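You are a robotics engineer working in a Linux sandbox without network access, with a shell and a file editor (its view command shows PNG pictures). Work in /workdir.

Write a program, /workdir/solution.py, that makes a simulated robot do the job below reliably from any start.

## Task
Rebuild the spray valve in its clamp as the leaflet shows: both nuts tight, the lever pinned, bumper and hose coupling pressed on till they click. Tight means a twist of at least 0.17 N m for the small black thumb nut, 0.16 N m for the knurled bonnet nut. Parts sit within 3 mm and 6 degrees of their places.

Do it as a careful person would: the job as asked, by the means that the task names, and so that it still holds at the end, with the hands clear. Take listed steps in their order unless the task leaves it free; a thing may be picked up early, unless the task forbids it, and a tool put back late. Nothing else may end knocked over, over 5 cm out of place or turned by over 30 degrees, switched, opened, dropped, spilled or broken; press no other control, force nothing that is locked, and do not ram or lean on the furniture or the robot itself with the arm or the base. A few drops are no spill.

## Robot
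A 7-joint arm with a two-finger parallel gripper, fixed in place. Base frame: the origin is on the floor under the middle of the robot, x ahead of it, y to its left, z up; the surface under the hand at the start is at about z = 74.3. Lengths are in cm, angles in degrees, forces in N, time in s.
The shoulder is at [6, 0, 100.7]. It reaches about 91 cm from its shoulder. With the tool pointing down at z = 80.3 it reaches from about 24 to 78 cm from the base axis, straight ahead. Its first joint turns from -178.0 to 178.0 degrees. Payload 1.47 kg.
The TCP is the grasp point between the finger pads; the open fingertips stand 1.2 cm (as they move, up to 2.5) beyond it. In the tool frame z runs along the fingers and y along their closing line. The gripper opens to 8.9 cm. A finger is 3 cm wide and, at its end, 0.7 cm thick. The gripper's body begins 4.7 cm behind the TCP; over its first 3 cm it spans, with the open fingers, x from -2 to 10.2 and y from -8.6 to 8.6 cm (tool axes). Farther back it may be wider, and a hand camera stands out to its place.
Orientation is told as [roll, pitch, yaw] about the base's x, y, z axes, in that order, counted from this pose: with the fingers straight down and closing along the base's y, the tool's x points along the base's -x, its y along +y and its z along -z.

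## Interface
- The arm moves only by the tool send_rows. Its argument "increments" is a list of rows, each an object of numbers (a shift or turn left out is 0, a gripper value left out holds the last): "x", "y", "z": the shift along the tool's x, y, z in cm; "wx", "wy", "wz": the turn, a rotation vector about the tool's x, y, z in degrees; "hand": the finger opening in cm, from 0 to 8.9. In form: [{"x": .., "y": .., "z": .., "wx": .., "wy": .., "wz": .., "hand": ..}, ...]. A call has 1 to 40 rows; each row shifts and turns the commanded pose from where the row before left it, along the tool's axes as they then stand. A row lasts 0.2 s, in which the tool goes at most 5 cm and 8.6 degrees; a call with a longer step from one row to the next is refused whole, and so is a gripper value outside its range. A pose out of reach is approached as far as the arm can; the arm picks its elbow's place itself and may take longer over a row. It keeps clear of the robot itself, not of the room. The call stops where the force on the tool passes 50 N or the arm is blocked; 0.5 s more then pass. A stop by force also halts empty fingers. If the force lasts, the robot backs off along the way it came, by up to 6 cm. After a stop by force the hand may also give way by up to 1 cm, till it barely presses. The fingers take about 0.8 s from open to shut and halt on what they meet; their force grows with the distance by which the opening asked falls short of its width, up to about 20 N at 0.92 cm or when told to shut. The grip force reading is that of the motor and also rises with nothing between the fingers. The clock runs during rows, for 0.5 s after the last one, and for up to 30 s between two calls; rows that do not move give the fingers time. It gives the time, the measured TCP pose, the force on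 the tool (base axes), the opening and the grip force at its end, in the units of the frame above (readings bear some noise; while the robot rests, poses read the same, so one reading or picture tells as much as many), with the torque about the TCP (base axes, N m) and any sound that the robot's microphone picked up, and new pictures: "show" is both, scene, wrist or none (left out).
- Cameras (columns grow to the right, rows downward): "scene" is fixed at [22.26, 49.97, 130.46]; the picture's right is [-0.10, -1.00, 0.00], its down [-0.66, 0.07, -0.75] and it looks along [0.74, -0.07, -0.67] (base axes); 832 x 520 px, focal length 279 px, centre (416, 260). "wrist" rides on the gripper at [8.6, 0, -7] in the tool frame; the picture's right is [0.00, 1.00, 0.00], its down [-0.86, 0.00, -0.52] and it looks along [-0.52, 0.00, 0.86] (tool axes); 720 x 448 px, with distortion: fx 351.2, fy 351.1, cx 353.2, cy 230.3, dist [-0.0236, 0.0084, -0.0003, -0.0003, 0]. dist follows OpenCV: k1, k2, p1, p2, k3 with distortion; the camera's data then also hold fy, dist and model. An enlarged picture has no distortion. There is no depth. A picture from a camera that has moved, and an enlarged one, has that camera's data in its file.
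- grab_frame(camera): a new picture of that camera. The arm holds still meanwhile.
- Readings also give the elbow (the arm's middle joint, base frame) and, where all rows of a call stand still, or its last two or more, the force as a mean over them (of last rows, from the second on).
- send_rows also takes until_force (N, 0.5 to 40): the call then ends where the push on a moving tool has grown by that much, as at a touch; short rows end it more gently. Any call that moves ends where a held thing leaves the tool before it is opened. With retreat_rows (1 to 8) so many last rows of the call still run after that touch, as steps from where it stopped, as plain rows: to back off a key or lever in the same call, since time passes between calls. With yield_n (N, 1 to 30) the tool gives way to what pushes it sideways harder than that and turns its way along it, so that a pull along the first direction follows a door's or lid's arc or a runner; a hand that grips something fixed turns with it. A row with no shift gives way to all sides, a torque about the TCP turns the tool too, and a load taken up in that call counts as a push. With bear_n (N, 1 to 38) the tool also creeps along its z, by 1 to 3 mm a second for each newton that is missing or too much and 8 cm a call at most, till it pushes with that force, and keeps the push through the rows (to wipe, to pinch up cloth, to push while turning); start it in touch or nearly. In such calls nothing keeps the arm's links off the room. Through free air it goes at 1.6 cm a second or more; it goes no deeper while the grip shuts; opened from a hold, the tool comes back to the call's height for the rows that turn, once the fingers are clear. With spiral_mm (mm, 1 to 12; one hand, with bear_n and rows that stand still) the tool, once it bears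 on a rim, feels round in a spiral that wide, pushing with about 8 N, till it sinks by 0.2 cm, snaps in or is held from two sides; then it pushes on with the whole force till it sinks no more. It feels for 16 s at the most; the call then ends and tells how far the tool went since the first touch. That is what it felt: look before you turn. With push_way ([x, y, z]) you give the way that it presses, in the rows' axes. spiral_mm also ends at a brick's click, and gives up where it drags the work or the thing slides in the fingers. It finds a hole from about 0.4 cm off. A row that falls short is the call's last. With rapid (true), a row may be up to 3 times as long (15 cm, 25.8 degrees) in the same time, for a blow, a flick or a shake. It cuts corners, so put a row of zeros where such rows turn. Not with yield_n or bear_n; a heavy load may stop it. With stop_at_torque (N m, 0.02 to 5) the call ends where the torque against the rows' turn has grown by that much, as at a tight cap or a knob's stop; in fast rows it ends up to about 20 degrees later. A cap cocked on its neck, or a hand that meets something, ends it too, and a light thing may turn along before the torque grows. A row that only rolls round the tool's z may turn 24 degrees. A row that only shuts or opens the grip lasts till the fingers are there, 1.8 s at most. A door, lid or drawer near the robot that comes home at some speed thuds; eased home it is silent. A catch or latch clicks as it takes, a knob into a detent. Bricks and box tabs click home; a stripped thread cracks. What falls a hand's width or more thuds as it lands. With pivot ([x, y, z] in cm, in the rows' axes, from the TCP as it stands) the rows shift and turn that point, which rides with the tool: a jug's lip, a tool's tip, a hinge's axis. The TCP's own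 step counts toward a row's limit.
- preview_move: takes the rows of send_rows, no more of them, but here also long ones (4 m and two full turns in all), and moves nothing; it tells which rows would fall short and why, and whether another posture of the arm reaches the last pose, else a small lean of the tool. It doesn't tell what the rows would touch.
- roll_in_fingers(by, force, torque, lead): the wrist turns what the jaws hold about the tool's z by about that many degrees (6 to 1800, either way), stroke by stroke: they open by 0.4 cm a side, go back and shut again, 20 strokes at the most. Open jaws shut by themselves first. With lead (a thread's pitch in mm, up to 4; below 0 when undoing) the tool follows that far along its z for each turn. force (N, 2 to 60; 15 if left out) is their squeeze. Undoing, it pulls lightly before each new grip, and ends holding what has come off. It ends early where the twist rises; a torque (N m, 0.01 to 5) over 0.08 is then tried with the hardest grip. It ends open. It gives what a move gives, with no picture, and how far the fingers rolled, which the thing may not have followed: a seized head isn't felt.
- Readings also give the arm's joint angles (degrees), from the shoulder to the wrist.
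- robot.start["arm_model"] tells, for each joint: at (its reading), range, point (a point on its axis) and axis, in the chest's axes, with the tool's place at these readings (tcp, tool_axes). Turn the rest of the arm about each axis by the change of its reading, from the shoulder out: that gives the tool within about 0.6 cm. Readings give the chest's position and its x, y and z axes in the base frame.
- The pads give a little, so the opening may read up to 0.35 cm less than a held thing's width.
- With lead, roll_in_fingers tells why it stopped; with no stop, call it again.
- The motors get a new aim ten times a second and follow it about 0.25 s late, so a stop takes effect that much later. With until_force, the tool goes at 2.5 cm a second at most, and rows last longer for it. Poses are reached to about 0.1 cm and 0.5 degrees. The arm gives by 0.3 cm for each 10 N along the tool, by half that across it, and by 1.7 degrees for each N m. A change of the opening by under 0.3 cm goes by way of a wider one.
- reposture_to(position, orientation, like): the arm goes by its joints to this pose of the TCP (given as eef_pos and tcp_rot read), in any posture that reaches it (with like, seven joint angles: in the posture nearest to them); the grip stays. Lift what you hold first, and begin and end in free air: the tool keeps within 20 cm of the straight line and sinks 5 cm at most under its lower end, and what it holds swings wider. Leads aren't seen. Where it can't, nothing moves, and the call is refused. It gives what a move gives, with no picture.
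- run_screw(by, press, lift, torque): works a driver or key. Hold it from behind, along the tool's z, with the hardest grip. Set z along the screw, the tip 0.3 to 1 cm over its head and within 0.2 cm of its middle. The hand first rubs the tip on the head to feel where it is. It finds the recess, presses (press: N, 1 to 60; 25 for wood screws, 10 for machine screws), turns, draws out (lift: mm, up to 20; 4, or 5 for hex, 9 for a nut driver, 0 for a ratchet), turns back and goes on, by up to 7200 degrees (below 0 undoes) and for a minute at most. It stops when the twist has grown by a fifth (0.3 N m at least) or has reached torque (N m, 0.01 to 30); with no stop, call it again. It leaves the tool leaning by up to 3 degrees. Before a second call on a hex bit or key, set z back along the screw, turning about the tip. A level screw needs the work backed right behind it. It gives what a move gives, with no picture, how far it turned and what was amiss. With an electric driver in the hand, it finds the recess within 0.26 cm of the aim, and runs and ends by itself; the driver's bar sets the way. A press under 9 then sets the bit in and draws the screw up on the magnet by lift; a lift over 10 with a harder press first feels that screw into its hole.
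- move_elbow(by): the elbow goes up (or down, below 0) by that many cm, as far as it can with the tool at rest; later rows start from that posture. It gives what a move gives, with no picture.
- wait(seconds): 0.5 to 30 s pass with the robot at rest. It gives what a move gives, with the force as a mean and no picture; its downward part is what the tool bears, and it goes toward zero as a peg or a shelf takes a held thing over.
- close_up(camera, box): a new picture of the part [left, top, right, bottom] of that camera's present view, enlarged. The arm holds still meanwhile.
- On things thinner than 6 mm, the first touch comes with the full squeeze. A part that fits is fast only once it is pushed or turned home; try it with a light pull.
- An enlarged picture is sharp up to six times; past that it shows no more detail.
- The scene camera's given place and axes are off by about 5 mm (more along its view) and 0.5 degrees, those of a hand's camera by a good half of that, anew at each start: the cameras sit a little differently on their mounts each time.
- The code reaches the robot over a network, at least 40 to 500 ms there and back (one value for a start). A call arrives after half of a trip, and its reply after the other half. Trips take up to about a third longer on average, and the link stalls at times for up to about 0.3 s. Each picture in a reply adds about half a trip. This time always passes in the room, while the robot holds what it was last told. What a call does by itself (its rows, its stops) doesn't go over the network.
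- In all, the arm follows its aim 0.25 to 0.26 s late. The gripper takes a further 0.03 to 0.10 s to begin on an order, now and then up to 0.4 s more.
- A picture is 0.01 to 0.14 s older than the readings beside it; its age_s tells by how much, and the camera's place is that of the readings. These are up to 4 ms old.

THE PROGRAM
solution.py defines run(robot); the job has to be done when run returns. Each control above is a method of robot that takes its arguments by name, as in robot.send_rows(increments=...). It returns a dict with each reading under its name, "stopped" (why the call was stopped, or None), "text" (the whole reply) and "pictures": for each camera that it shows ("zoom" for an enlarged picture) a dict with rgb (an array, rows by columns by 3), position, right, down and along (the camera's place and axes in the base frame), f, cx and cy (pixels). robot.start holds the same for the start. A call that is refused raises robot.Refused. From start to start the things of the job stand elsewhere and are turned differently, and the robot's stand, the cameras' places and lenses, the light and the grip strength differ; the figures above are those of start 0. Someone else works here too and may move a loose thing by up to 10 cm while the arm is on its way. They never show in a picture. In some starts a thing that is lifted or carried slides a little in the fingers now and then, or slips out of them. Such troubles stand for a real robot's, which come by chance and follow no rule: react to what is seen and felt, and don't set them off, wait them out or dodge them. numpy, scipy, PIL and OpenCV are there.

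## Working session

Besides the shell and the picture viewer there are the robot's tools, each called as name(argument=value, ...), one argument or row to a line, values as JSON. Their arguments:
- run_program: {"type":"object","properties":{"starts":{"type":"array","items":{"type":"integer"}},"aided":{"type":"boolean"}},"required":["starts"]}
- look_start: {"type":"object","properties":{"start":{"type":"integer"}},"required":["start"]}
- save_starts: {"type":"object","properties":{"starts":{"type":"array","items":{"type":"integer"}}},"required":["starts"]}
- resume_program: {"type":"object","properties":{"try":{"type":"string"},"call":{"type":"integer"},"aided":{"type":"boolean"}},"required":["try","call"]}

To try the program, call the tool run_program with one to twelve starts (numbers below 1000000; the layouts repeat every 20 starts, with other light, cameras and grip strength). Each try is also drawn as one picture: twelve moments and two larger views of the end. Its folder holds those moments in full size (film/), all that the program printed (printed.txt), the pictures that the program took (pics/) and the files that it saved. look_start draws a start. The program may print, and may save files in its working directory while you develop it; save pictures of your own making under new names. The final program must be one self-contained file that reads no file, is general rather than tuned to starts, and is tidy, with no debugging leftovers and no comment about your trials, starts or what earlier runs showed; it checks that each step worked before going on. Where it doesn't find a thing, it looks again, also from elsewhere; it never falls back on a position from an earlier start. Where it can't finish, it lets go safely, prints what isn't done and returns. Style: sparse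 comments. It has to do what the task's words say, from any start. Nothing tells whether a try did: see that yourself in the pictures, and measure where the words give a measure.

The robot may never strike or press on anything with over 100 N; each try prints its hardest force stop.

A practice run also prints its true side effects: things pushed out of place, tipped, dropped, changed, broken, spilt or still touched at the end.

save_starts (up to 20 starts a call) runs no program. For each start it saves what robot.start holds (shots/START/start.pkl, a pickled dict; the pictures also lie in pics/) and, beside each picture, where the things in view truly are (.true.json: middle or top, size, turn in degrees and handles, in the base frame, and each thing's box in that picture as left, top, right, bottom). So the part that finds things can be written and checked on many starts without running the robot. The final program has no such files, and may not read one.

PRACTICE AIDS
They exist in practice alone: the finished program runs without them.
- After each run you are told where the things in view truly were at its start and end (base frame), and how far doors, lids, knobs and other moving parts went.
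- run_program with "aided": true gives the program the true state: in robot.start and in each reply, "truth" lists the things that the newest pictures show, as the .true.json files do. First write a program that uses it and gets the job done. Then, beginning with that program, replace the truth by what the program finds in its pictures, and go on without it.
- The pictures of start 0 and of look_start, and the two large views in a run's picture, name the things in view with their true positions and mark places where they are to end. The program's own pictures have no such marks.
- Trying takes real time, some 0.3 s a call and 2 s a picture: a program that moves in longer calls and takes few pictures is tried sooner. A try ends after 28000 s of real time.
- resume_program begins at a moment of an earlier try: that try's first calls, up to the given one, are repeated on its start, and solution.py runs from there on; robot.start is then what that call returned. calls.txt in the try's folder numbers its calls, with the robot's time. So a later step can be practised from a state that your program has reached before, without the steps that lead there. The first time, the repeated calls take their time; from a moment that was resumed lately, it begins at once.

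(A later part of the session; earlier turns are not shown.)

```bash
cd /workdir; cat dev/p3_model.py dev/p4_parts.py
```

```text
# ---------------------------------------------------------------- the valve

# Valve frame: origin on the mat under the head's axis, x along the tube, z up.
BOSS_TOP, RING_TOP, TUBE_HEIGHT, PIN_HEIGHT = 7.5, 6.75, 4.57, 9.02
BORE_X, FORK_X, COLLAR_X, NIPPLE_X = 10.0, 5.4, 12.23, 20.36
HOLES = [(0.565 * x, 0.565 * y, BOSS_TOP) for x in (-1, 1) for y in (-1, 1)]
MARKS = np.array(HOLES + [(BORE_X, 0, RING_TOP), (NIPPLE_X, 0, TUBE_HEIGHT)])
ON_TUBE = along([0, 0, TUBE_HEIGHT], X)
RING = [lathe([(0.925, -0.6), (0.925, -0.05), (0.87, 0), (0.76, 0), (0.64, -0.12), (0.64, -0.6)])]
NIPPLE = [lathe([(0, -1.2), (0.63, -1.2), (0.63, -0.15), (0.5, 0), (0, 0)])]
HANDLE = [tube(0, 0.79, -8.6, -1.2, 0.06)]
ON_BORE = Pose(BORE_X * X)
BONNET_BOSS = lathe([(0, 4), (1.3, 4), (1.3, 6.1), (0.93, 6.1), (0.93, RING_TOP), (0, RING_TOP)], 18).moved(ON_BORE)
PLATE = box(1.2, 11.2, -3.3, 3.3, 0, 0.7)
SCREWS = [tube(0, 0.42, 0.7, 0.9).moved(Pose([x, y, 0])) for x in (2.1, 10.3) for y in (-2.4, 2.4)]
BRASS = [lathe([(0, 7), (1.38, 7), (1.38, BOSS_TOP), (0.3, BOSS_TOP), (0.3, 9.35), (0, 9.35)], 18),
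         tube(0, 0.93, 6.1, RING_TOP).moved(ON_BORE), tube(0, 0.64, 19.15, NIPPLE_X).moved(ON_TUBE)]
VALVE = [
    lathe([(0, 3.05), (1.5, 3.05), (1.6, 4.75), (2.65, 6.15), (2.65, 6.65), (2.2, 6.65), (2.2, 7), (1.38, 7),
           (1.38, BOSS_TOP), (0.3, BOSS_TOP), (0.3, 9.35), (0, 9.35)], 18),
    tube(0, 1.2, 0, COLLAR_X).moved(ON_TUBE),
    tube(0, 0.79, COLLAR_X, NIPPLE_X).moved(ON_TUBE),
    BONNET_BOSS,
    box(4.47, 6.2, -1.04, 1.04, 5, PIN_HEIGHT),
    tube(0, 0.8, -1.04, 1.04).moved(along([FORK_X, 0, PIN_HEIGHT], Y)),
    tube(0, 0.65, 1.04, 2.05).moved(along([FORK_X, 0, PIN_HEIGHT], Y)),
    PLATE,
    box(3.5, 9.0, -1.7, 1.7, 0.7, 5.1),
]
VALVE_POINTS = cloud(VALVE)
MAT_THICKNESS = 0.3
BENCH_COLOUR = np.array([185.0, 182.0, 178.0])


def white_gain(colours):
    """The gain that gives the brightest of these colours the bench's usual white."""
    colours = colours.reshape(-1, 3)
    grey = colours.mean(1)
    return BENCH_COLOUR / (np.median(colours[grey >= np.percentile(grey, 75)], 0) + 1)


def green_patches(view, level):
    """Bench points of each large green patch, the one with most blue and red things in it first."""
    view = copy(view).recoloured(white_gain(view.rgb))
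    green = cv2.morphologyEx((view.colour("green") > 0.045).astype(np.uint8), cv2.MORPH_OPEN, np.ones((3, 3)))
    bright = (view.colour("blue") > 0.15) | (view.colour("red") > 0.25)
    patches = []
    for pixels in blobs(green, 250):
        hull = np.zeros_like(green)
        cv2.fillConvexPoly(hull, cv2.convexHull(pixels.astype(np.int32)), 1)
        patches.append((float(bright[hull > 0].mean()), view.on_level(pixels, level)))
    return sorted(patches, key=lambda patch: -patch[0])


def spot_valve(view, level):
    """The valve's pose from the row of its three brass parts, or None."""
    spots = [(pixels.mean(0), len(pixels)) for pixels in blobs(grow(view.colour("brass") > 0.16, 1), 25)]
    best = (2.0, None)
    for boss_pixel, area in spots:
        boss = view.on_level(boss_pixel, level + BOSS_TOP)
        if not 2.0 < area / view.scale(boss) ** 2 < 12:
            continue
        for ring_pixel, _ in spots:
            ring = view.on_level(ring_pixel, level + RING_TOP - 0.1)
            pose = Pose(boss - BOSS_TOP * Z, turn(Z * heading(ring - boss)))
            tip = pose([NIPPLE_X - 0.6, 0, TUBE_HEIGHT])
            miss = min(norm(view.on_level(pixel, tip[2]) - tip) for pixel, _ in spots)
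            best = min(best, (abs(norm(flat(ring - boss)) - BORE_X) + miss / 2, pose), key=first)
    return best[1]


def sight_marks(view, valve, reach):
    """The valve's marks that this view shows, as (index, pixel)."""
    marks, found = valve(MARKS), []
    expected, scale = view.project(marks), view.scale(marks[0])
    spots = dark_spots(view, marks[0], 0.18)
    for shift in (spots[:, None] - expected[None, :4]).reshape(-1, 2):
        gaps = np.linalg.norm(spots[:, None] - expected[None, :4] - shift, axis=2)
        hits = [(k, spots[gaps[:, k].argmin()]) for k in range(4) if gaps[:, k].min() < 0.12 * scale]
        if norm(shift) < 2 * reach * scale and len(hits) > max(2, len(found)):
            found = hits
    for k, meshes, others, axis, length in ((4, RING, [], Z, 5.0), (5, NIPPLE, HANDLE, valve.R[:, 0], 2.2)):
        if view.inside(expected[k], view.scale(marks[k])):
            fit = fit_outline([view], [("brass", meshes, others)], along(marks[k], axis), [reach] * 3 + [0] * 3, reach)
            if fit.quality > 0.6 and fit.quality * fit.length > length:
                found.append((k, view.project(fit.pose.p)))
    return found


def adjust(sights, valve):
    """The valve's pose and the camera's mounting error that explain all sights, and the misses left."""
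    def misses(x):
        marks = Pose(x[:3], turn(Z * x[3]))(MARKS)
        seen = np.array([stated.nudged(x[4:]).inv()(marks[k]) for stated, k, _ in sights])
        return seen[:, :2] - seen[:, 2:] * np.array([slope for _, _, slope in sights])

    start = np.r_[valve.p, heading(valve.R[:, 0]), np.zeros(6)]
    slack = np.array([2, 2, 0.5, 5, 0.4, 0.4, 0.5, 0.3, 0.3, 0.3])
    x = least_squares(lambda x: np.r_[misses(x).ravel() / 0.02, (x - start) / slack], start, loss="soft_l1").x
    return Pose(x[:3], turn(Z * x[3])), x[4:], np.linalg.norm(misses(x), axis=1)


# ---------------------------------------------------------------- the parts

@dataclass
class Hold:
    """Where the fingers can take a part: its width along y, from low to high along z."""
    width: float
    low: float
    high: float
    x: float = 0.0
    roll: float = 0.0           # the turn of these axes about x
    wider: list = ()            # points on a wider portion, which the fingers must not cover
    cost: float = 0.0


@dataclass(eq=False)
class Part:
    """A part in its own frame; it goes into its seat along its -z."""
    name: str
    colour: str
    shown: list                 # the meshes that have the colour
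    rests: list                 # the ways in which it can lie on the bench
    holds: list                 # the first serves to seat it
    seat: Pose                  # its place on the valve
    entry: float                # how far short of the seat it first meets the valve
    bare: float                 # the fingers stay above this z
    drop: float = 0.0           # how far short of the seat it is let go
    leeway: float = 0.2         # how much shorter than that it may stop
    cradle: float = 0.04        # the fingers stay this far over the bench
    tail: list = field(default_factory=list)    # the meshes that lack the colour
    holder: list = ()           # what it is laid out in
    reversible: bool = False
    landings: list = None       # the ways in which to set it down, the best first

    def __post_init__(self):
        points = np.concatenate([mesh.points for mesh in self.shown])
        self.centre = (points.min(0) + points.max(0)) / 2
        self.radius = np.linalg.norm(points - self.centre, axis=1).max()
        self.meshes = self.shown + self.tail
        self.landings = self.landings or self.rests
        self.points = cloud(self.meshes)
        self.holder_points = cloud(self.holder) if self.holder else None
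        self.extent = np.linalg.norm(self.points - self.centre, axis=1).max()
        self.looks = {"dotted": [("dots", [(1.35, 0.9), (1.75, 0.9)], [])],
                      "coil": [("wire", self.shown, [])]}.get(self.colour, [(self.colour, self.shown, self.tail)])


def lying(radius, slope=0.0):
    return Pose(radius * Z, turn(Y * (90 + slope)))


def inverted(height):
    return Pose(height * Z, turn(Y * 180))


def rails(radius, offset, low, high):
    return [box(radius - 0.5, radius, y - 0.2, y + 0.2, low, high) for y in (-offset, offset)]


UPRIGHT = Pose()
GASKET = Part("gasket", "red", [tube(1.44, 2.1, 0, 0.47, 0.05, 0.08)], [UPRIGHT, lying(2.1)], [Hold(4.2, 0.05, 0.42)],
              Pose(7.03 * Z), entry=0.5, bare=0.07, drop=0.08, reversible=True, landings=[UPRIGHT])
FACE = Part("spray face", "dotted", [tube(1.1, 2.0, 0.88, 0.9)], [UPRIGHT], [Hold(4.2, 0, 0.9)],
            Pose(7.53 * Z), entry=1.85, bare=0.15, tail=[tube(0.34, 2.1, 0, 0.9)],
            landings=[UPRIGHT, lying(3.8, -22), lying(5.2, -22), inverted(0.9)])
PLAIN_FACE = replace(FACE, colour="white", shown=FACE.tail, tail=[], rests=[inverted(0.9), UPRIGHT, lying(2.1)])
THUMB_NUT = Part("thumb nut", "black", [tube(0, 1.215, 0, 1.18)], [UPRIGHT, lying(1.22)], [Hold(2.46, 0, 1.18)],
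                 Pose(8.4 * Z), entry=0.95, bare=0.15, drop=0.59, landings=[UPRIGHT, lying(1.22), inverted(1.18)])
BUMPER = Part("bumper", "blue", [tube(2.21, 2.84, 0, 2.48, 0.05, 0.17)], [UPRIGHT, lying(2.85)], [Hold(5.68, 0, 2.48)],
              Pose(6.04 * Z), entry=2.4, bare=0.7, leeway=0.7, reversible=True)
SPRING = Part("spring", "coil", [tube(0, 0.59, 0.1, 1.72, 0.04)], [UPRIGHT, lying(0.6)], [Hold(1.2, 0, 1.8)],
              ON_BORE + 3.8 * Z, entry=2.95, bare=0.9, drop=2.2, reversible=True,
              landings=[UPRIGHT + 0.6 * Z, lying(0.6)])
PISTON = [(x, 0, z) for x in (-0.6, 0, 0.6) for z in (0, 0.96)]
STEM = Part("stem", "brass", [tube(0, 0.59, 0, 0.96, 0.07), tube(0, 0.29, 0.5, 2.8, 0.1)], [UPRIGHT, lying(0.63, 9)],
            [Hold(0.58, 1.0, 2.7, wider=PISTON), Hold(1.2, 0.05, 0.9, cost=1)],
            ON_BORE + 5.6 * Z, entry=1.15, bare=1.75, landings=[UPRIGHT + 0.3 * Z, lying(0.63, 9)])
BONNET_NUT = Part("bonnet nut", "brass", [tube(0, 1.385, 0, 1.4)], [UPRIGHT, lying(1.4), inverted(1.4)],
                  [Hold(2.8, 0, 1.4)], ON_BORE + 6.0 * Z, entry=2.4, bare=0.3, drop=0.43)
SLEEVE = Part("sleeve", "blue", [tube(0.85, 1.335, 0, 6.8)], [lying(1.34), UPRIGHT], [Hold(2.68, 1.9, 4.9)],
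              ON_TUBE + COLLAR_X * X, entry=8.13, bare=0.5, cradle=0.9, reversible=True,
              holder=rails(1.34, 1.15, 1.0, 5.8))
COUPLING = Part("coupling", "brass", [lathe([(0, 0), (1.18, 0), (1.18, 2.04), (0.9, 2.32), (0, 2.32)])],
                [lying(1.18), UPRIGHT], [Hold(2.38, 0, 2.04)], ON_TUBE + 19.15 * X, entry=1.21, bare=0.1, leeway=0.9,
                cradle=0.7, tail=[tube(0, 0.68, 2.32, 3.12)], holder=rails(1.18, 1.05, 0.3, 1.9))
EYE = -3.8 * X
PADDLE = [(x, 0, 0.43) for x in np.arange(2.25, 8.5, 1.2)]
BAR_HOLDS = [Hold(1.15, -0.55, 0.55, x, roll, PADDLE, abs(x) / 6 + roll / 45) for roll in (0, 90) for x in (0, -3)]
LEVER_RESTS = [Pose(0.57 * Z), inverted(0.58), Pose(0.7 * Z, turn(78 * X)), Pose(0.7 * Z, turn(-78 * X))]
LEVER = Part("lever", "blue", [box(2.25, 8.4, -0.8, 0.8, 0.3, 0.55)], LEVER_RESTS,
             BAR_HOLDS + [Hold(1.6, 0.3, 0.55, x) for x in (4, 7.5)],
             Pose([FORK_X, 0, PIN_HEIGHT]) + -EYE, entry=1.4, bare=-0.45, leeway=0.45,
             tail=[box(-3.4, 2.2, -0.56, 0.56, -0.55, 0.55), tube(0, 0.6, -0.56, 0.56).moved(along(EYE, Y))],
             landings=[LEVER_RESTS[0], Pose(5 * Z, turn(-68 * Y)), Pose(8.2 * Z, turn(68 * Y)), *LEVER_RESTS[:0:-1]])
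PIN_HEAD = [(x, 0, 2.82) for x in (-0.6, 0, 0.6)]
PIN = Part("pin", "red", [lathe([(0, 2.82), (0.59, 2.82), (0.59, 3.6), (0.49, 3.7), (0, 3.7)])],
           [lying(1.76), lying(0.3, -5.5), inverted(3.7)],
           [Hold(1.2, 2.82, 3.6), Hold(0.6, 0.2, 2.7, wider=PIN_HEAD, cost=2)],
           along([FORK_X, 1.78, PIN_HEIGHT], -Y), entry=2.82, bare=2.9, tail=[tube(0, 0.3, 0, 2.82, 0.08)],
           holder=[box(-1.04, 1.76, -1.6, 1.6, 0.5, 2.5)], landings=[lying(0.3, -5.5)])
PARTS = [GASKET, FACE, THUMB_NUT, BUMPER, SPRING, STEM, BONNET_NUT, SLEEVE, COUPLING, LEVER, PIN]
THRESHOLDS = {"red": 0.13, "blue": 0.07, "brass": 0.08, "black": 0.0, "white": 0.0, "dotted": 0.07, "coil": 0.02}


def match(view, signs, part, pose, reach):
    """Slides the part's shape over a map (1 its colour, 0 hidden, -1 other): score, share in sight, shift."""
    middle = pose(part.centre)
    if not view.inside(view.project(middle)) or (middle - view.camera.p) @ view.camera.axis < 5:
        return 0.0, 0.0, np.zeros(3)
    cut, signs = view.window(signs, middle, 1.25 * part.radius + 0.5 + reach)
    scale, mask = cut.scale(middle), cut.mask(part.shown, pose)
    halo = grow(mask, 0.5 * scale) - grow(mask, 0.2 * scale)
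    pad = int(reach * scale) + 1
    inside, outside = (np.float32(m / max(m.sum(), 1))[pad:-pad, pad:-pad] for m in (mask, halo))
    score = (cv2.matchTemplate(signs, inside, cv2.TM_CCORR)
             - 1.5 * cv2.matchTemplate(np.maximum(signs, 0), outside, cv2.TM_CCORR))
    place = cv2.minMaxLoc(cv2.GaussianBlur(score, (0, 0), 0.05 * scale))[3]
    shift = cut.on_level(cut.project(middle) + place - pad, middle[2]) - middle
    return float(score[place[::-1]]), float(abs(signs[mask > 0]).mean()), shift


def tail_shows(view, tail, shown, pose, hidden):
    """Evidence, from -1 to 1, that a part's pale end lies where this pose puts it."""
    scale, shades = view.scale(pose.p), view.colour("steel")
    hidden = hidden | grow(view.mask(shown, pose), 0.15 * scale)
    points, normals = outline(view, tail, pose, hidden)
    mask = view.mask(tail, pose)
    around = (grow(mask, scale) > grow(mask, 0.4 * scale)) & (hidden == 0)
    if len(points) < 8 or not around.any() or not (mask > hidden).any():
        return 0.0
    _, strength = find_edges(shades, view.project(pose(points)), normals, max(0.2 * scale, 1.5))
    contrast = np.median(np.linalg.norm(shades[mask > hidden] - np.median(shades[around], 0), axis=1))
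    share = (mask > hidden).sum() / mask.sum()
    return share * (1.3 * float((strength > 0.04).mean()) + 0.7 * min(float(contrast) / 0.15, 1) - 0.8)


def end_shows(view, part, pose):
    """Evidence, from -1 to 1, that the bonnet nut's mouth or the face's dots are where this pose puts them."""
    ring = np.array([turn(Z * bearing) @ X for bearing in range(0, 360, 10)])
    points, outward = (1.11 * ring, -pose.axis) if part is BONNET_NUT else (1.55 * ring + 0.9 * Z, pose.axis)
    facing, pixels = unit(view.camera.p - pose(points[0])) @ outward, view.project(pose(points))
    if facing < 0.2 or not view.inside(pixels).all():
        return 0.0
    if part is BONNET_NUT:
        normals = unit(pixels - pixels.mean(0))
        marked = find_edges(view.colour("steel"), pixels, normals, max(0.06 * view.scale(pose.p), 1.5))[1] > 0.035
    else:
        marked = sample(view.colour("dotted"), pixels) > THRESHOLDS["dotted"]
    return 2 * float(marked.mean()) - 1


class Search:
    """Looks for one part in some views."""

    def __init__(self, views, part, bench):
        self.views, self.part, self.bench = views, part, bench
        alike = bench.screens(part, np.inf)
        self.coloured = [(view.colour(part.colour) > THRESHOLDS[part.colour])
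                         > grow(view.hidden(alike), 0.25 * view.density) for view in views]
        self.levels = {}

    def sight(self, pose):
        """What may hide the part at that height: the meshes, their masks and the maps for match."""
        level = max(0, round(pose(self.part.centre)[2] - self.bench.valve.p[2] - 0.8))
        if level not in self.levels:
            screens = self.bench.screens(self.part, level)
            hidden = [grow(view.hidden(screens), 0.25 * view.density) for view in self.views]
            signs = [np.float32(np.where(coloured, 1, covered - 1.0))
                     for coloured, covered in zip(self.coloured, hidden)]
            self.levels[level] = screens, hidden, signs
        return self.levels[level]

    def heights(self, k, ray, patches):
        """The heights, well over the bench, at which this ray of view k meets that of a patch in another view."""
        eye, found = self.views[k].camera.p, []
        for other, _, crossing in patches:
            if other != k and angle(ray, crossing) > 12:
                way, base = np.c_[ray, -crossing], self.views[other].camera.p - eye
                lengths = np.linalg.lstsq(way, base, rcond=None)[0]
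                z = (eye + lengths[0] * ray)[2]
                if norm(way @ lengths - base) < 0.3 + 0.3 * self.part.radius and 1.5 < z - self.bench.valve.p[2] < 13:
                    found += [z] * all(abs(z - known) > 1 for known in found)
        return found

    def guesses(self, anyhow):
        """For each patch of the part's colour and each way of lying, the pose that suits it best."""
        part, bench = self.part, self.bench
        patches = [(k, pixels, view.ray(pixels.mean(0))) for k, view in enumerate(self.views)
                   for pixels in blobs(self.coloured[k], 0.3 * view.density ** 2)]
        for k, pixels, ray in patches:
            view = self.views[k]
            ground = view.on_level(pixels.mean(0), bench.valve.p[2] + 1)
            for rest, z in product(part.rests, [None] + (self.heights(k, ray, patches) if anyhow else [])):
                middle = view.on_level(pixels.mean(0), z or bench.level_at(ground) + rest(part.centre)[2])
                round_about = abs(rest.axis[2]) > 0.99 and part is not LEVER
                options = []
                for yaw in range(0, 1 if round_about else 360 if part is STEM else 180, 15):
                    R = bench.valve.R @ turn(Z * yaw) @ rest.R
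                    pose = Pose(middle - R @ part.centre, R)
                    cut, _ = view.window(self.sight(pose)[2][k], middle, part.radius + 1)
                    area = cut.mask(part.shown, pose).sum() * (view.f / cut.f) ** 2
                    if not bench.holds(middle) or not 0.25 * area < len(pixels) < 4 * area:
                        break
                    score, _, shift = match(view, self.sight(pose)[2][k], part, pose, 0.3 + 0.3 * part.radius)
                    options.append((score, pose + shift))
                score, pose = max(options, key=first, default=(0, None))
                if score > 0.25:
                    yield score, 0.1 * (rest is not part.rests[0] or z is not None), pose

    def slide(self, pose):
        """How well the part's shape matches in all views near this pose, and where it does so."""
        part = self.part
        scores, seen, shifts = map(np.array, zip(*(match(view, signs, part, pose, 0.3 + 0.2 * part.radius)
                                                   for view, signs in zip(self.views, self.sight(pose)[2]))))
        scores, H, pull = np.maximum(scores, 0), np.diag([1e-3, 1e-3, 0.04]), np.zeros(3)
        for view, weight, shift in zip(self.views, scores * seen, shifts):
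            ray = unit(pose(part.centre) + shift - view.camera.p)
            H, pull = H + weight * (np.eye(3) - np.outer(ray, ray)), pull + weight * (shift - ray * (ray @ shift))
        return scores @ seen / (seen @ seen + 0.15), pose + np.linalg.solve(H, pull)

    def tumble(self, pose):
        """Like slide, but it also turns the part, step by step."""
        best, axes = self.slide(pose), np.eye(3)[:2 + (self.part is LEVER)]
        for step in (24, 24, 16, 12, 8, 4):
            turns = [best[1].turned(self.part.centre, step * axis) for axis in (*axes, *-axes, 0 * Z)]
            best = max(map(self.slide, turns), key=first)
        return best

    def refine(self, pose):
        part = self.part
        showing = [view for view in self.views if view.inside(view.project(pose(part.centre)))]
        return fit_part(showing, part, pose, [0.3, 0.3, 0.3, 6, 6, 6 * (part is LEVER)], 0.3, self.sight(pose)[0])

    def way_round(self, pose):
        """Evidence that the part lies so and not the other way round."""
        part, bench = self.part, self.bench
        if not part.tail:
            return sum(end_shows(view, part, pose) for view in self.views)
        rest, options = bench.settled(part, pose)
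        doubt = 5 * max(0.0, min(unlike(part, pose, option) for option in options) - 0.25)
        propped = bench.may_lean(part, pose) and bench.gap_under(part, pose) > -0.5
        pose = lay(part, pose, rest) if angle(pose.axis, options[0].axis) < 12 else pose
        shows = sum(tail_shows(view, PIN.holder if rest is PIN.rests[0] else part.tail, part.shown, pose, hidden)
                    for view, hidden in zip(self.views, self.sight(pose)[1]))
        return np.tanh(shows) - 0.2 * (pose.axis[2] < -0.5) - min(doubt, 0.4 if propped else 1.0)

    def judge(self, score, pose):
        part, fit = self.part, self.refine(pose)
        if part in (PLAIN_FACE, BONNET_NUT, COUPLING, LEVER, PIN):
            ways = [fit.pose.turned(part.centre, 180 * axis) for axis in (0 * X, X, Y, Z)[:4 if part is LEVER else 2]]
            shows, way = max(((self.way_round(way), way) for way in ways), key=first)
            fit = fit if way is ways[0] else self.refine(way)
            score += 0.2 * shows - 0.1 if part.tail else 0
        if self.bench.gap_under(part, fit.pose) > 1.7 and not self.bench.may_lean(part, fit.pose):
            score -= 0.5
        return (score + fit.quality * min(1.0, fit.length / (5 * part.radius))) / 2, fit

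    def fits(self, anyhow=False, hints=()):
        """Where the part may be, as (score, fit), the likeliest first; anyhow includes leaning or up on something."""
        tried, found, k = [], [], 0 if self.part is LEVER else 2
        for _, doubt, pose in sorted([(1, 0.1, hint) for hint in hints] + list(self.guesses(anyhow)), key=first)[::-1]:
            middle = pose(self.part.centre)
            if not any(norm(middle - other(self.part.centre)) < 0.5 and pose.R[:, k] @ other.R[:, k] > 0.98
                       and abs(pose.axis @ other.axis) > 0.9 for other in tried):
                tried.append(pose)
                score, pose = self.slide(pose)
                found.append((score - doubt, pose))
        found = sorted([option for option in found if option[0] > 0.15], key=first)[:-7:-1]
        fits = [self.judge(*option) for option in found]
        if anyhow and not any(fit.quality > 0.75 and score > 0.7 for score, fit in fits):
            tumbled = [self.tumble(pose) for _, pose in found[:3] if self.bench.may_lean(self.part, pose)]
            fits += [self.judge(score - 0.2, pose) for score, pose in tumbled]
        return sorted(fits, key=first)[::-1]


def lay(part, pose, rest):
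    """The pose turned about the part's middle into this way of lying, with the same heading."""
    k = 0 if part is LEVER else 2
    R = turn(Z * (heading(pose.R[:, k]) - heading(rest.R[:, k]))) @ rest.R
    return Pose(pose(part.centre) - R @ part.centre, R)


def unlike(part, one, other):
    """Roughly how far apart two poses are in height and tilt, in cm."""
    return abs(one(part.centre) - other(part.centre))[2] + part.radius * norm(one.axis - other.axis) / 3


def fit_part(views, part, pose, slack, reach, blockers=()):
    """fit_outline, with the slack's turns about the middle of what has the part's colour."""
    shift = Pose(-part.centre)
    looks = [(colour, [(r, z - part.centre[2]) for r, z in meshes] if colour == "dots" else
              [mesh.moved(shift) for mesh in meshes], [mesh.moved(shift) for mesh in others])
             for colour, meshes, others in part.looks]
    fit = fit_outline(views, looks, pose @ shift.inv(), slack, reach, blockers)
    return replace(fit, pose=fit.pose @ shift, guise=part)
```

```bash
cd /workdir; cat dev/p5_bench.py
```

```text
# ---------------------------------------------------------------- the bench

GRID = np.stack(np.meshgrid(np.arange(-24, 54, 0.25), np.arange(-34, 17, 0.25), [0.0]), -1)[:, :, 0]


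class Bench:
    """Finds the valve and keeps what is known about the things round it."""

    def __init__(self, arm):
        self.arm = arm
        self.valve = None
        self.views = []
        self.mat = self.front = None
        self.fixtures = np.zeros((0, 3))
        self.holders = {}
        self.places = {}
        self.seated = []
        self.troubles = dict.fromkeys(PARTS, 0)

    def likely_places(self):
        """Where green mats show in the first pictures, then a sweep across the arm's reach."""
        arm, patches = self.arm, []
        for picture in arm.robot.start["pictures"].values():
            patches += green_patches(View(picture, stated_camera(picture)), arm.level)
        for _, points in sorted(patches, key=lambda patch: -patch[0]):
            near = points[np.linalg.norm(points[:, :2] - arm.shoulder[:2], axis=1) < 80]
            if len(near) > len(points) / 2:
                yield np.percentile(near, [3, 97], axis=0).mean(0)
        for bearing in (0, 35, -35, 70, -70):
            yield flat(arm.shoulder) + turn(Z * bearing) @ [55, 0, arm.level]

    def find_valve(self):
        arm = self.arm
        for place in self.likely_places():
            for _ in range(2):
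                view = arm.look(place, place + 42 * Z - 8 * unit(flat(place - arm.shoulder)), slack=5)
                patches = green_patches(view, arm.level)
                if not patches:
                    break
                gain = white_gain(view.rgb)
                arm.balance = arm.balance * gain
                self.valve = spot_valve(view.recoloured(gain), arm.level)
                if self.valve is not None and self.calibrate():
                    return
                place = np.percentile(patches[0][1], [3, 97], axis=0).mean(0)
        raise GiveUp("the valve was not found")

    def calibrate(self):
        """Measures the valve's pose and the camera's mounting from views all round."""
        arm, sights, count = self.arm, [], 0
        for twist, pitch, offset, distance in ((180, 15, 25, 22), (90, -20, 18, 17), (110, 25, 45, 17),
                                               (180, -15, 14, 17), (250, 25, 45, 17), (270, -20, 18, 17),
                                               (270, 10, 35, 24), (180, 25, 45, 17), (90, 10, 35, 24)):
            target = self.valve([BORE_X / 2, 0, BOSS_TOP])
            R = attitude(twist + heading(target - arm.shoulder)) @ turn(Y * pitch)
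            pose = Pose(target - R @ (MOUNT.p + distance * turn(-Y * offset) @ Z), R)
            arm.travel(arm.within_reach(pose + Z * max(0.0, arm.level + CARRY - pose.p[2])))
            before = len(sights)
            for view, wanted in ((arm.picture(target, 7), range(5)), (arm.picture(self.valve(MARKS[5]), 2), [5])):
                for k, pixel in sight_marks(view, self.valve, 0.8 if count < 2 else 0.3):
                    if k in wanted:
                        sights.append((view.tool @ MOUNT, k, (pixel - view.centre) / view.f))
            count += len(sights) - before >= 4
            if count:
                self.valve, arm.mount_error, misses = adjust(sights, self.valve)
                if count >= 6 and np.median(misses) < 0.03:
                    arm.level = self.valve.p[2]
                    return True
            elif twist == 110:
                break
        return False

    def survey(self, shift=(0, 0)):
        """Pictures of the whole bench round the valve."""
        self.views = []
        for x, y in ((-7, 4), (15, 4), (37, 4), (37, -17), (15, -17), (-7, -17)):
            place = self.valve([x + shift[0], y + shift[1], 0])
            self.views.append(self.arm.look(place, place + 26 * Z, slack=10))
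        if self.mat is None:
            self.map_bench()
        self.take_stock()

    def holds(self, point):
        x, y, _ = self.valve.inv()(point)
        return self.mat[0, 0] - 4 < x < 54 and self.front - 1.2 < y < 17

    def on_mat(self, points, inset=0.0):
        q = self.valve.inv()(points)[..., :2]
        return ((q > self.mat[0] + inset) & (q < self.mat[1] - inset)).all(-1)

    def level_at(self, points, inset=0.0):
        """The height of the bench, the mat or the clamp's plate under each point."""
        q, low, high = self.valve.inv()(points), PLATE.points.min(0), PLATE.points.max(0)
        on_plate = ((q > low + inset) & (q < high - inset))[..., :2].all(-1)
        return self.valve.p[2] - MAT_THICKNESS * ~self.on_mat(points, inset) + high[2] * on_plate

    def gap_under(self, part, pose):
        points = pose(part.points)
        return (points[:, 2] - self.level_at(points, 0.2)).min()

    def may_lean(self, part, pose):
        """Whether anything is near enough to prop the part up."""
        points = pose(part.points[::3])
        props = np.vstack([self.obstacles(part), *self.holder_points()])
        props = props[np.linalg.norm(props - pose(part.centre), axis=1) < part.extent + 1]
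        return len(props) > 0 and cKDTree(props).query(points)[0].min() < 1 or np.ptp(self.level_at(points)) > 0.5

    def screens(self, part, height):
        """The meshes of the known things that look like the part or stand higher than this."""
        things = [(mesh.moved(self.valve), colour) for meshes, colour in ((VALVE + SCREWS, None), (BRASS, "brass"))
                  for mesh in meshes if mesh is not PLATE or part is THUMB_NUT]
        things += [(mesh.moved(pose), other.colour if mesh in other.shown else None)
                   for other, pose in self.places.items() if other is not part for mesh in other.meshes]
        z, screens = self.valve.p[2] + height + 0.8, []
        for mesh, colour in things:
            if colour == part.colour or part.colour not in ("red", "blue", "brass", "dotted"):
                screens.append(mesh)
            elif mesh.points[:, 2].max() > z:
                screens.append(Mesh(np.maximum(mesh.grid, [-np.inf, -np.inf, z])))
        return screens

    def search(self, views, part, hints=()):
        """Where the part may be, however it lies, as (score, fit), the likeliest first."""
        fits = Search(views, part, self).fits(True, hints)
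        if part is FACE and not any(score > 0.6 for score, _ in fits):
            fits += Search(views, PLAIN_FACE, self).fits(True, hints)
        return sorted(fits, key=first)[::-1]

    def shows_mat(self, points):
        """For each point, whether some view sees the bare mat behind it."""
        bare = np.zeros(points.shape[:-1], bool)
        for view in self.views:
            pixels = view.project(points)
            ahead = (points - view.camera.p) @ view.camera.axis > 5
            bare |= ahead & view.inside(pixels, 1) & (sample(view.colour("green"), pixels) > 0.04)
        return bare

    def map_bench(self):
        """Sets the white balance on the bench top and finds the mat's and the bench's edges."""
        points, colours = self.valve(GRID), []
        for view in self.views:
            pixels = view.project(points)
            colours.append(np.where(view.inside(pixels)[..., None], sample(view.rgb, pixels), 0))
        colours = np.array(colours)
        gain = white_gain(colours[colours.any(-1) & (GRID[..., 0] > -12)])
        self.arm.balance = self.arm.balance * gain
        for view in self.views:
            view.recoloured(gain)
        green = self.shows_mat(points)
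        cells = max(blobs(cv2.morphologyEx(np.uint8(green), cv2.MORPH_OPEN, np.ones((5, 5)))), key=len)
        self.mat = np.percentile(GRID[cells[:, 1], cells[:, 0], :2], [0.3, 99.7], axis=0) + [[-0.1], [0.1]]
        top = green | ((colours * gain).min(-1) > 115).any(0)
        self.front = GRID[top.mean(1) > 0.5, 0, 1].min()

    def take_stock(self):
        """Maps the loose parts and whatever else stands on the mat."""
        self.places = {part: self.places[part] for part in self.seated}
        options = [(score, part, fit.pose) for part in PARTS if part not in self.places and part is not SPRING
                   for score, fit in Search(self.views, part, self).fits()]
        for score, part, pose in sorted(options, key=lambda option: -option[0]):
            if part not in self.places and not self.taken(part, pose):
                self.places[part] = pose
        if SPRING not in self.places:
            for _, fit in Search(self.views, SPRING, self).fits()[:1]:
                self.places[SPRING] = fit.pose
        for part, pose in self.places.items():
            if part.holder and part not in self.seated:
                self.holders.setdefault(part, lay(part, pose, part.rests[0]))
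        solid, points = self.on_mat(self.valve(GRID), 0.6), []
        for height in (0.05, 0.4, 0.8, 1.3, 1.8, 2.3, 2.8):
            solid &= ~self.shows_mat(self.valve(GRID + height * Z))
            points.append(self.valve(GRID[solid] + height * Z))
        self.fixtures = np.concatenate(points)
        for points in [self.valve(VALVE_POINTS)] + [pose(part.points) for part, pose in self.places.items()]:
            self.explain(points, 0.5)
        for points in self.holder_points():
            self.explain(points, 2.2)

    def explain(self, points, margin):
        """Takes off the map of fixtures what a known body accounts for."""
        self.fixtures = self.fixtures[cKDTree(points[:, :2]).query(self.fixtures[:, :2])[0] > margin]

    def holder_points(self, but=None):
        """Points on each holder, but for the one that this part lies in."""
        place = self.places.get(but)
        return [pose(part.holder_points) for part, pose in self.holders.items()
                if part is not but or place and norm(place(part.centre) - pose(part.centre)) > 0.8]

    def taken(self, part, pose):
        return any(norm(flat(place(other.centre) - pose(part.centre))) < 1.8
                   for other, place in self.places.items() if other is not part and other not in self.seated)

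    def obstacles(self, but=None):
        return np.concatenate([self.valve(VALVE_POINTS), self.fixtures, *self.holder_points(but)]
                              + [pose(part.points) for part, pose in self.places.items() if part is not but])

    def eyes(self, part, pose, slants=(18, 32)):
        """Two camera places, well apart, from which the part is in plain sight."""
        middle, points = pose(part.centre), pose(cloud(part.shown, 0.5))
        obstacles = self.obstacles(part)
        obstacles = obstacles[np.linalg.norm(obstacles - middle, axis=1) < 16]
        idle = pose.R[:, 0] if part is LEVER else np.cross(Z, pose.axis) * (part in (FACE, BONNET_NUT))
        options = []
        for bearing in range(0, 360, 30):
            for slant in slants:
                way = turn(Z * bearing) @ turn(Y * slant) @ Z
                eye = middle + way * (self.valve.p[2] + 25.3 - middle[2]) / way[2]
                ahead = obstacles[(obstacles - middle) @ way > 0.4]
                gaps = cKDTree(unit(ahead - eye)).query(unit(points - eye))[0] if len(ahead) else np.ones(1)
                tool = self.arm.camera_pose(middle, eye, 20)
                cost = 6 * (gaps < 0.02).mean() + self.arm.effort(tool) / 8 + 3 * (not self.clears_leaflet(tool))
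                options.append((cost, way - idle * (way @ idle), eye))
        pairs = [(a[0] + b[0] + max(0.0, 45 - angle(a[1], b[1])) / 12, a[2], b[2])
                 for a in options for b in options if a[0] <= b[0]]
        return min(pairs, key=first)[1:]

    def clears_leaflet(self, tool):
        q = (self.valve.inv() @ tool)(HAND_CORNERS)
        return bool((q[:, 1] < self.mat[1, 1] + 4.5 + 0.65 * q[:, 2]).all())

    def inspect(self, part, guess, slants=(18, 32)):
        """The part's score and pose from two close views of where it should be."""
        middle, half = guess(part.centre), part.extent * 0.8 + 1.6
        views = [self.arm.look(middle, eye, half) for eye in self.eyes(part, guess, slants)]
        for score, fit in self.search(views, part, [guess])[:1]:
            return score, self.laid_flat(views, fit).pose
        return 0.0, None

    def settled(self, part, pose):
        """The way of lying that is nearest to this pose, and the part lying so on each level under it."""
        middle, options = pose(part.centre), []
        for rest in part.rests:
            laid = lay(part, pose, rest) + Z * (rest(part.centre)[2] - middle[2])
            points = laid(part.points)
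            feet = points[points[:, 2] < points[:, 2].min() + 0.15]
            poses = [laid + Z * level for level in np.unique(self.level_at(feet))]
            gap = min(unlike(part, pose, other) + norm(pose.axis - other.axis) for other in poses)
            options.append((gap, rest, poses))
        return min(options, key=first)[1:]

    def laid_flat(self, views, fit):
        """The fit with the part flat on the bench, unless the views speak against that."""
        part = fit.guise
        rest, poses = self.settled(part, fit.pose)
        slack = np.r_[0.3 - 0.295 * rest.R[2] ** 2, 8 * rest.R[2] ** 2 * [1, 1, part is LEVER]]
        screens = self.screens(part, fit.pose(part.centre)[2] - self.valve.p[2] - 0.8)
        best = max((fit_part(views, part, pose, slack, 0.3, screens) for pose in poses), key=lambda new: new.quality)
        doubtful = unlike(part, best.pose, fit.pose) > 0.22 and self.may_lean(part, fit.pose)
        return best if best.quality > fit.quality - (0.1 if doubtful else 0.3) else fit

    def leads(self, part):
        """Places at which to look for the part, from ever wider searches."""
        last = self.places.pop(part, None)
        if last is not None:
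            yield last
            middle = last(part.centre)
            self.views = [self.arm.look(middle, eye + 4 * Z, slack=8) for eye in self.eyes(part, last)]
        for shift in (None, (0, 0), (4, 3), (-4, -3)):
            if shift:
                self.survey(shift)
                self.places.pop(part, None)
            middles = []
            for _, fit in self.search(self.views, part):
                if len(middles) < 3 and all(norm(fit.pose(part.centre) - middle) > 2 for middle in middles):
                    middles.append(fit.pose(part.centre))
                    yield fit.pose

    def locate(self, part):
        """Finds the part; the more trouble there has been with it, the surer the find has to be."""
        best, sure, last = (0.35, None), min(0.5 + 0.07 * self.troubles[part], 0.7), self.places.get(part)
        for guess in self.leads(part):
            found = self.inspect(part, guess)
            if found[0] > 0.3 and norm(found[1](part.centre) - guess(part.centre)) > 1.5:
                found = self.inspect(part, found[1])
            if 0.3 < found[0] < sure:
                found = max(found, self.inspect(part, found[1], (26, 42)), key=first)
            best = max(best, found, key=first)
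            if best[0] > sure:
                break
        pose = best[1]
        if pose is None:
            raise GiveUp(f"the {part.name} was not found")
        if part is THUMB_NUT and last and pose.axis @ last.axis < -0.5:
            pose = pose.turned(part.centre, 180 * X)    # its ends look alike
        self.places[part] = pose
        self.explain(pose(part.points), 0.5)
        return pose

    def spring_in_bore(self):
        """Seen from above, the spring's turns ripple the smooth floor of the bore."""
        middle, radii = self.valve([BORE_X, 0, 5.6]), np.arange(0.19, 0.52, 0.01)
        view = self.arm.look(middle, middle + 19.7 * Z, 1.5)
        spokes = np.array([turn(Z * bearing) @ X for bearing in range(0, 360, 5)])
        grey = cv2.GaussianBlur(view.rgb.sum(2), (0, 0), 1.5)
        grey = np.log(sample(grey, view.project(middle + radii[:, None, None] * spokes)) + 25)
        return abs(grey - cv2.blur(grey, (1, 11)))[5:-5].mean() > 0.03

    def at_seat(self, part):
        """The part's pose if it is in its seat or partly in it, else None."""
        seat = self.valve @ part.seat
        if part is SPRING:
            return seat if self.spring_in_bore() else None
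        middle = seat(part.centre + part.entry / 2 * Z)
        views = [self.arm.look(middle, eye, part.radius + part.entry / 2 + 1)
                 for eye in self.eyes(part, seat, (40,) if part is STEM else (20, 36))]
        screens = [mesh.moved(self.places[other]) for other in self.seated if other.colour == part.colour
                   for mesh in other.shown]
        screens += [mesh.moved(self.valve) for mesh in {STEM: [BONNET_BOSS], COUPLING: BRASS[2:]}.get(part, [])]
        best, slack = Fit(None, 0.3), [0.2, 0.2, 0.3, 5, 5, 2 * (part is LEVER)]
        for short in np.arange(0, part.entry + 0.3, 0.5):
            fit = fit_part(views, part, seat @ Pose(short * Z), slack, 0.4, screens)
            if fit.quality > best.quality + 0.03 and fit.length > (14 if part is FACE else 2):
                best = fit
        if best.pose and part is BONNET_NUT:
            return max((best.pose, best.pose.turned(part.centre, 180 * X)),
                       key=lambda pose: sum(end_shows(view, part, pose) for view in views))
        return best.pose

    def short_of_seat(self, part, pose):
        """How far the part has still to go in; infinite if it is not lined up with its seat."""
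        gap, k = (self.valve @ part.seat).inv() @ pose, 0 if part is LEVER else 2
        shift = gap(part.centre) - part.centre
        return abs(shift[2]) if norm(shift[:2]) < 0.3 and gap.R[k, k] > 0.99 else np.inf

    def free_spots(self, part, near):
        """A few bare places on the mat, within easy reach, with room for the part and the hand."""
        points = self.valve(GRID[::4, ::4].reshape(-1, 3))
        points = points[self.on_mat(points, part.extent / 2 + 2.5)]
        room = cKDTree(np.vstack([self.obstacles(part), *self.holder_points()])[:, :2]).query(points[:, :2])[0]
        reach = np.linalg.norm((points - self.arm.shoulder)[:, :2], axis=1)
        merit = (np.minimum(room, part.extent + 6) - 0.03 * np.linalg.norm(points - near, axis=1)
                 - 0.3 * np.maximum(abs(reach - 52) - 8, 0) - 0.3 * np.maximum(self.valve.inv()(points)[:, 1] + 10, 0))
        spots = []
        for k in np.lexsort((-merit, room < part.extent + 2)):
            if not spots or room[k] > part.extent + 2 and all(norm(points[k] - spot) > 7 for spot in spots):
                spots.append(points[k])
        return spots[:3]
```

```bash
cd /workdir; cat dev/p6_grasp.py
```

```text
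# ---------------------------------------------------------------- choosing a grasp

SPOTS = np.stack(np.meshgrid(np.arange(-26, 27) * 0.08, [0.0], np.arange(-2.0, 0.6, 0.04)), -1).reshape(-1, 3)
STEEPEST = 61


@dataclass
class Plan:
    cost: float
    start: Pose                 # the part where it lies, turned so that the fingers close along its y
    grasp: Pose                 # the tool in that frame
    width: float
    opening: float
    goal: Pose = None           # the part where it is to go, turned likewise


def hand_blocks(width, opening):
    """Boxes (x0, x1, y0, y1, z1) round the hand, mirrored in y and endless behind; the pads come first."""
    tip, inner, outer = fingertip(width), width / 2, opening / 2
    return np.array([(-1.5, 1.5, inner, outer + 0.72, tip), (-1.5, 1.5, inner, outer + 1.4, tip - 2),
                     (-1.75, 1.75, inner, outer + 2, tip - 3.3), (-2, 2, -1, 5.3 + 0.9 * outer, tip - 4.8),
                     (-2, 3.7, -1, 5.2, -4.2), (3, 10.8, -1, 4.6, -6), (-5.7, 0, -1, 1.8, -7), (-5, 5, -1, 5, -11)])


def clearance(tool, blocks, points):
    x, y, z = tool.inv()(points).T[:, :, None]
    x0, x1, y0, y1, z1 = blocks.T
    y = abs(y)
    return float(np.maximum(np.maximum(np.maximum(x0 - x, x - x1), np.maximum(y0 - y, y - y1)), z - z1).min(initial=9))


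def pad_corners(width):
    tip = fingertip(width)
    return np.array([(x, side * (width / 2 + y), tip - z)
                     for x, side, y, z in product((-1.5, 1.5), (-1, 1), (0, 0.72), (0, 2))])


def pad_margin(points):
    """How far inside a finger's outline these points lie; z counts from the fingertip."""
    x, z = abs(points[..., 0]), points[..., 2]
    return np.minimum(1.5 - x, -z)


def pad_spots(hold, R, floor):
    """Places of the tool, turned by R in the part's frame, at which the pads hold it, with their costs.

    They come in three groups, each with the best first: anywhere on the pads, and near either edge.
    The pads stay where the pose floor gives them a positive z.
    """
    middle, length = np.array([hold.x, 0, (hold.low + hold.high) / 2]), hold.high - hold.low
    line = SPOTS[:, None] + np.linspace(-0.5, 0.5, 15)[:, None] * length * (turn(-X * hold.roll) @ R)[2]
    overlap = np.clip(np.minimum(pad_margin(line), 2.5 + line[..., 2]) / 0.35, 0, 1).mean(1)
    places = middle - (SPOTS + fingertip(hold.width) * Z) @ R.T
    costs = hold.cost - 2 * np.log(overlap + 1e-6) + 0.4 * abs(SPOTS[:, 0]) - 0.2 * SPOTS[:, 2]
    lowest = floor(places)[:, 2] + (pad_corners(hold.width) @ (floor.R @ R)[2]).min()
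    fine = (overlap * length > 0.1) & (lowest > -0.02)
    for point in hold.wider:
        fine &= pad_margin(SPOTS + (point - middle) @ R) < -0.15
    for group in (fine, fine & (SPOTS[:, 0] > 0.9), fine & (SPOTS[:, 0] < -0.9)):
        order = np.argsort(costs[group])
        if len(order):
            yield places[group][order], costs[group][order]


def rolled(part, pose):
    return [pose @ Pose(R=turn(Z * roll)) for roll in range(0, 360, 360 if part is LEVER else 10)]


class Planner:
    """Weighs the ways to take a part and bring it somewhere, by reach, room and firmness."""

    def __init__(self, bench, part, shunned=(), added=np.zeros((0, 3))):
        self.bench, self.arm, self.part, self.shunned = bench, bench.arm, part, shunned
        self.points = np.vstack([bench.obstacles(part), added])

    def near(self, pose):
        points = self.points[np.linalg.norm(self.points - pose.p, axis=1) < 22]
        return points[np.unique(np.round(points / 0.3), axis=0, return_index=True)[1]]

    def reach_cost(self, tool):
        tilt = angle(tool.axis, -Z)
        strain = self.arm.strain(tool) if tilt < STEEPEST else np.inf
        if strain > 1.2 or not self.bench.clears_leaflet(tool):
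            return np.inf
        failures = sum(norm(tool.p - other.p) < 3 and np.trace(tool.R.T @ other.R) > 2.8 for other in self.shunned)
        return 4 * strain ** 2 + tilt / 20 + 5 * failures

    def room_cost(self, tool, blocks, points):
        corners = [(x, side * y1, z1) for x0, x1, _, y1, z1 in blocks[-7:] for x in (x0, x1) for side in (-1, 1)]
        room = min(clearance(tool, blocks, points), tool(corners)[:, 2].min() - self.arm.level - 0.2)
        if room > -0.1 and self.arm.strain(tool) > 0.3:
            room = min(room, clearance(self.arm.within_reach(tool + -6 * tool.axis), blocks, points))
        return np.inf if room < -0.1 else 3 * max(0.0, 1 - room / 0.8) ** 2 + 6 * max(0.0, 1 - room / 0.2)

    def handy(self, poses, grasp, limit):
        """Those poses of the part that the arm reaches for less than the limit, with their costs, the best first."""
        options = [(self.reach_cost(pose @ grasp), pose) for pose in poses]
        return sorted([option for option in options if option[0] < limit], key=first)

    def picks(self, start, groups, hold, R, points):
        floor = self.part.cradle
        for (places, costs), (gap, price) in product(groups, ((1.4, 0), (0.8, 0.6))):
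            tips = start(np.vstack([pad_corners(hold.width), pad_corners(hold.width + gap)]) @ R.T + places[0])
            lowest = (tips[:, 2] - self.bench.level_at(tips, -0.2)).min() + (places - places[0]) @ start.R[2]
            k = np.argmax(lowest > floor)
            grasp = Pose(places[k], R)
            cost = costs[k] + price + self.reach_cost(start @ grasp)
            if lowest[k] > floor and cost < np.inf:
                room = self.room_cost(start @ grasp, hand_blocks(hold.width, hold.width + gap), points)
                yield Plan(cost + room, start, grasp, hold.width, hold.width + gap)
                if room == 0 and price == 0:
                    break

    def place(self, plan, goals, way, points, limit):
        """The plan with the handiest of the goals, if that costs less than the limit."""
        blocks, best = hand_blocks(plan.width, plan.width + 0.9)[1:], None
        for rough, goal in goals:
            if plan.cost + rough - 0.3 > limit:
                break
            tools = [goal @ (plan.grasp + shift) for shift in way]
            cost = plan.cost + max(self.reach_cost(tool) for tool in tools)
            if cost < limit:
                cost += max(self.room_cost(tool, blocks, points) for tool in tools)
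                if cost < limit:
                    best, limit = replace(plan, cost=cost, goal=goal), cost
        return best

    def best(self, pose, goals, way, holds, floor):
        part, best, limit = self.part, None, 40.0
        starts = rolled(part, pose)
        if part.reversible:
            starts += rolled(part, pose.turned(part.centre, 180 * Y))
            starts = [start for start in starts if start.axis @ self.bench.valve.R @ part.seat.axis > -0.5]
        here, there = self.near(pose), self.near(goals[0])
        for hold, lean, back in product(holds, sorted(range(-175, 181, 5), key=abs), (0, 180)[:1 + (part is LEVER)]):
            R = turn(X * hold.roll) @ turn(Z * back) @ DOWN @ turn(Y * lean)
            rough = Pose(np.array([hold.x, 0, (hold.low + hold.high) / 2]) - 1.5 * R[:, 2], R)
            beginnings = self.handy(starts, rough, limit - hold.cost)
            ends = self.handy(goals, rough, limit - hold.cost - beginnings[0][0]) if beginnings else []
            groups, plans = list(pad_spots(hold, R, floor)) if ends else [], []
            for cost, start in beginnings if groups else []:
                if cost - 0.3 < min([limit - ends[0][0]] + [plan.cost for plan in plans]):
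                    plans += self.picks(start, groups, hold, R, here)
            for plan in sorted(plans, key=lambda plan: plan.cost)[:3]:
                best = self.place(plan, ends, way, there, limit) or best
                limit = best.cost if best else limit
        return best

    def to_seat(self, pose):
        part = self.part
        way = part.drop * Z, (part.entry + 0.5) * Z
        return self.best(pose, rolled(part, self.bench.valve @ part.seat), way, part.holds[:1], Pose(-part.bare * Z))

    def rightable(self, pose, points):
        """Whether the hand can come at the top end of a part that lies so."""
        R = attitude(heading(pose.axis)) @ turn(Y * 52)
        tool = Pose(pose(self.part.centre) + 0.8 * Z - 2 * R[:, 2], R)
        return self.reach_cost(tool) + self.room_cost(tool, hand_blocks(3, 4)[3:], points) < 7

    def landings(self, near):
        """For each way of setting the part down, the best first: that way and its poses on a free spot."""
        part = self.part
        for landing, spot in product(part.landings, self.bench.free_spots(part, near)):
            for roll in (0, 180) if abs(landing.axis[2]) < 0.5 and part is not LEVER else (0,):
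                way = landing @ Pose(R=turn(Z * roll))
                poses = [Pose(spot, turn(Z * yaw)) @ way for yaw in range(0, 360, 20)]
                poses = [pose + flat(spot - pose(part.points.mean(0))) for pose in poses]
                if part.landings[0].axis[2] == 1 and abs(way.axis[2]) < 0.2:
                    points = self.near(Pose(spot))
                    poses = [pose for pose in poses if self.rightable(pose, points)]
                if poses:
                    yield way, poses

    def to_bench(self, pose):
        """Onto a free spot, the right way up or else so that it falls so or the next grasp can right it."""
        for way, goals in self.landings(pose.p):
            plan = self.best(pose, goals, [0 * Z], self.part.holds, way + -0.08 * Z)
            if plan:
                return plan
        return None

    def spare_place(self, plan):
        """Where to set the part down out of the grip that it is in."""
        for way, goals in self.landings(plan.start.p):
            lift = Z * max(0.0, 0.1 - (way @ plan.grasp)(pad_corners(plan.width))[:, 2].min())
            goals = self.handy([goal + lift for goal in goals], plan.grasp, np.inf)
            best = self.place(plan, goals, [0 * Z], self.near(goals[0][1]), np.inf) if goals else None
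            if best:
                return best.goal
        return plan.start

    def way_out(self, plan):
        """The shortest sideways shift after which the part can be drawn up."""
        tool, body = plan.start @ plan.grasp, plan.start(self.part.points)
        if body[:, 2].min() > self.arm.level + 2.5:
            seat = self.bench.valve @ self.part.seat
            return seat.axis * max(0.5, self.part.entry + 0.6 - (seat.inv()(body))[:, 2].min())
        if self.part is PIN and plan.start.p[2] > self.arm.level + 1.2:
            return 3.3 * plan.start.axis
        points = self.near(plan.start)
        points = points[points[:, 2] > body[:, 2].min() + 0.4]
        beside, above = cKDTree(points), cKDTree(points[points[:, 2] > body[:, 2].max() + 0.3])
        blocks = hand_blocks(plan.width, plan.width)
        for length, bearing in [(0, 0)] + list(product((1, 2, 4, 6, 8, 10), range(0, 360, 20))):
            way = turn(Z * bearing) @ X
            slide = [0.4 * Z + way * s for s in np.arange(1, length + 0.1, 0.5)]
            lift = [way * length - tool.axis * s for s in np.arange(0.5, 10, 0.4)]
            if (all(above.query(body + shift)[0].min() > 0.35 for shift in lift)
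                    and all(beside.query(body + shift)[0].min() > 0.35 and self.arm.strain(tool + shift) < 1.2
                            and clearance(tool + shift, blocks, points) > 0.1 for shift in slide)):
                return way * length + 0.4 * Z * (length > 0)
        return np.zeros(3)

    def slides(self, pose):
        """The ways in which the part can slide to more room or within easier reach, as (gain, way, length)."""
        bench, body, middle = self.bench, pose(self.part.points), pose(self.part.points).mean(0)
        feet = body[body[:, 2] < body[:, 2].min() + 0.2]
        points = self.near(pose)
        beside, plan_view = cKDTree(points[points[:, 2] > feet[:, 2].max()]), cKDTree(points[:, :2])

        def ease(point):
            room = min(plan_view.query(point[:2])[0], self.part.extent + 4, 13 - bench.valve.inv()(point)[1])
            return room - 0.6 * max(0.0, abs(norm(flat(point - self.arm.shoulder)) - 50) - 14)

        gap, level = min(0.3, beside.query(body)[0].min() - 0.1), max(bench.level_at(feet).max(), feet[:, 2].min())
        for way in (bench.valve.R @ turn(Z * bearing) @ X for bearing in range(0, 360, 30)):
            length = 0
            while (length < 6 and beside.query(body + way * (length + 0.5))[0].min() > gap
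                   and bench.level_at(feet + way * (length + 0.5)).max() < level + 0.15
                   and bench.holds(middle + way * (length + 6))):
                length += 0.5
            for length in np.arange(length, 1.4, -1.5):
                yield ease(middle + way * length) - ease(middle), way, length

    def stroke(self, pose):
        """Where the shut fingertips begin and end a stroke that slides the part to a better place."""
        body, points, blocks = pose(self.part.points), self.near(pose), hand_blocks(0, 0)
        middle, best = body.mean(0), (np.inf, None)
        attitudes = [attitude(yaw, turn(Z * bearing) @ X * tilt) for yaw in range(0, 360, 45)
                     for tilt in (0, 15, 30, 45, 58) for bearing in range(0, 360 if tilt else 1, 45)]
        for (gain, way, length), R in product(sorted(self.slides(pose), key=first)[::-1], attitudes):
            corners = pad_corners(0) @ R.T
            tip = corners[corners[:, 2] < corners[:, 2].min() + 0.3].mean(0) * [1, 1, 0] + corners[:, 2].min() * Z
            track = middle + np.arange(-2.5, length)[:, None] * way
            height = max(self.bench.level_at(track, -1.2).max(), body[:, 2].min()) + 0.12
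            touch = Pose(flat(middle) + height * Z - tip, R)
            cost = -gain + self.reach_cost(touch)
            if cost > best[0] or height > body[:, 2].max() - 0.2:
                continue
            back = next((s for s in np.arange(1, 9, 0.5) if clearance(touch + -s * way, blocks, body) > 0.4), None)
            if back:
                tools = [touch + s * way for s in np.linspace(-back, length + 0.6 - back, 4)]
                cost = -gain + max(self.reach_cost(tool) + self.room_cost(tool, blocks, points) for tool in tools)
                best = min(best, (cost, (tools[0], tools[-1])), key=first)
        return best[1]
```

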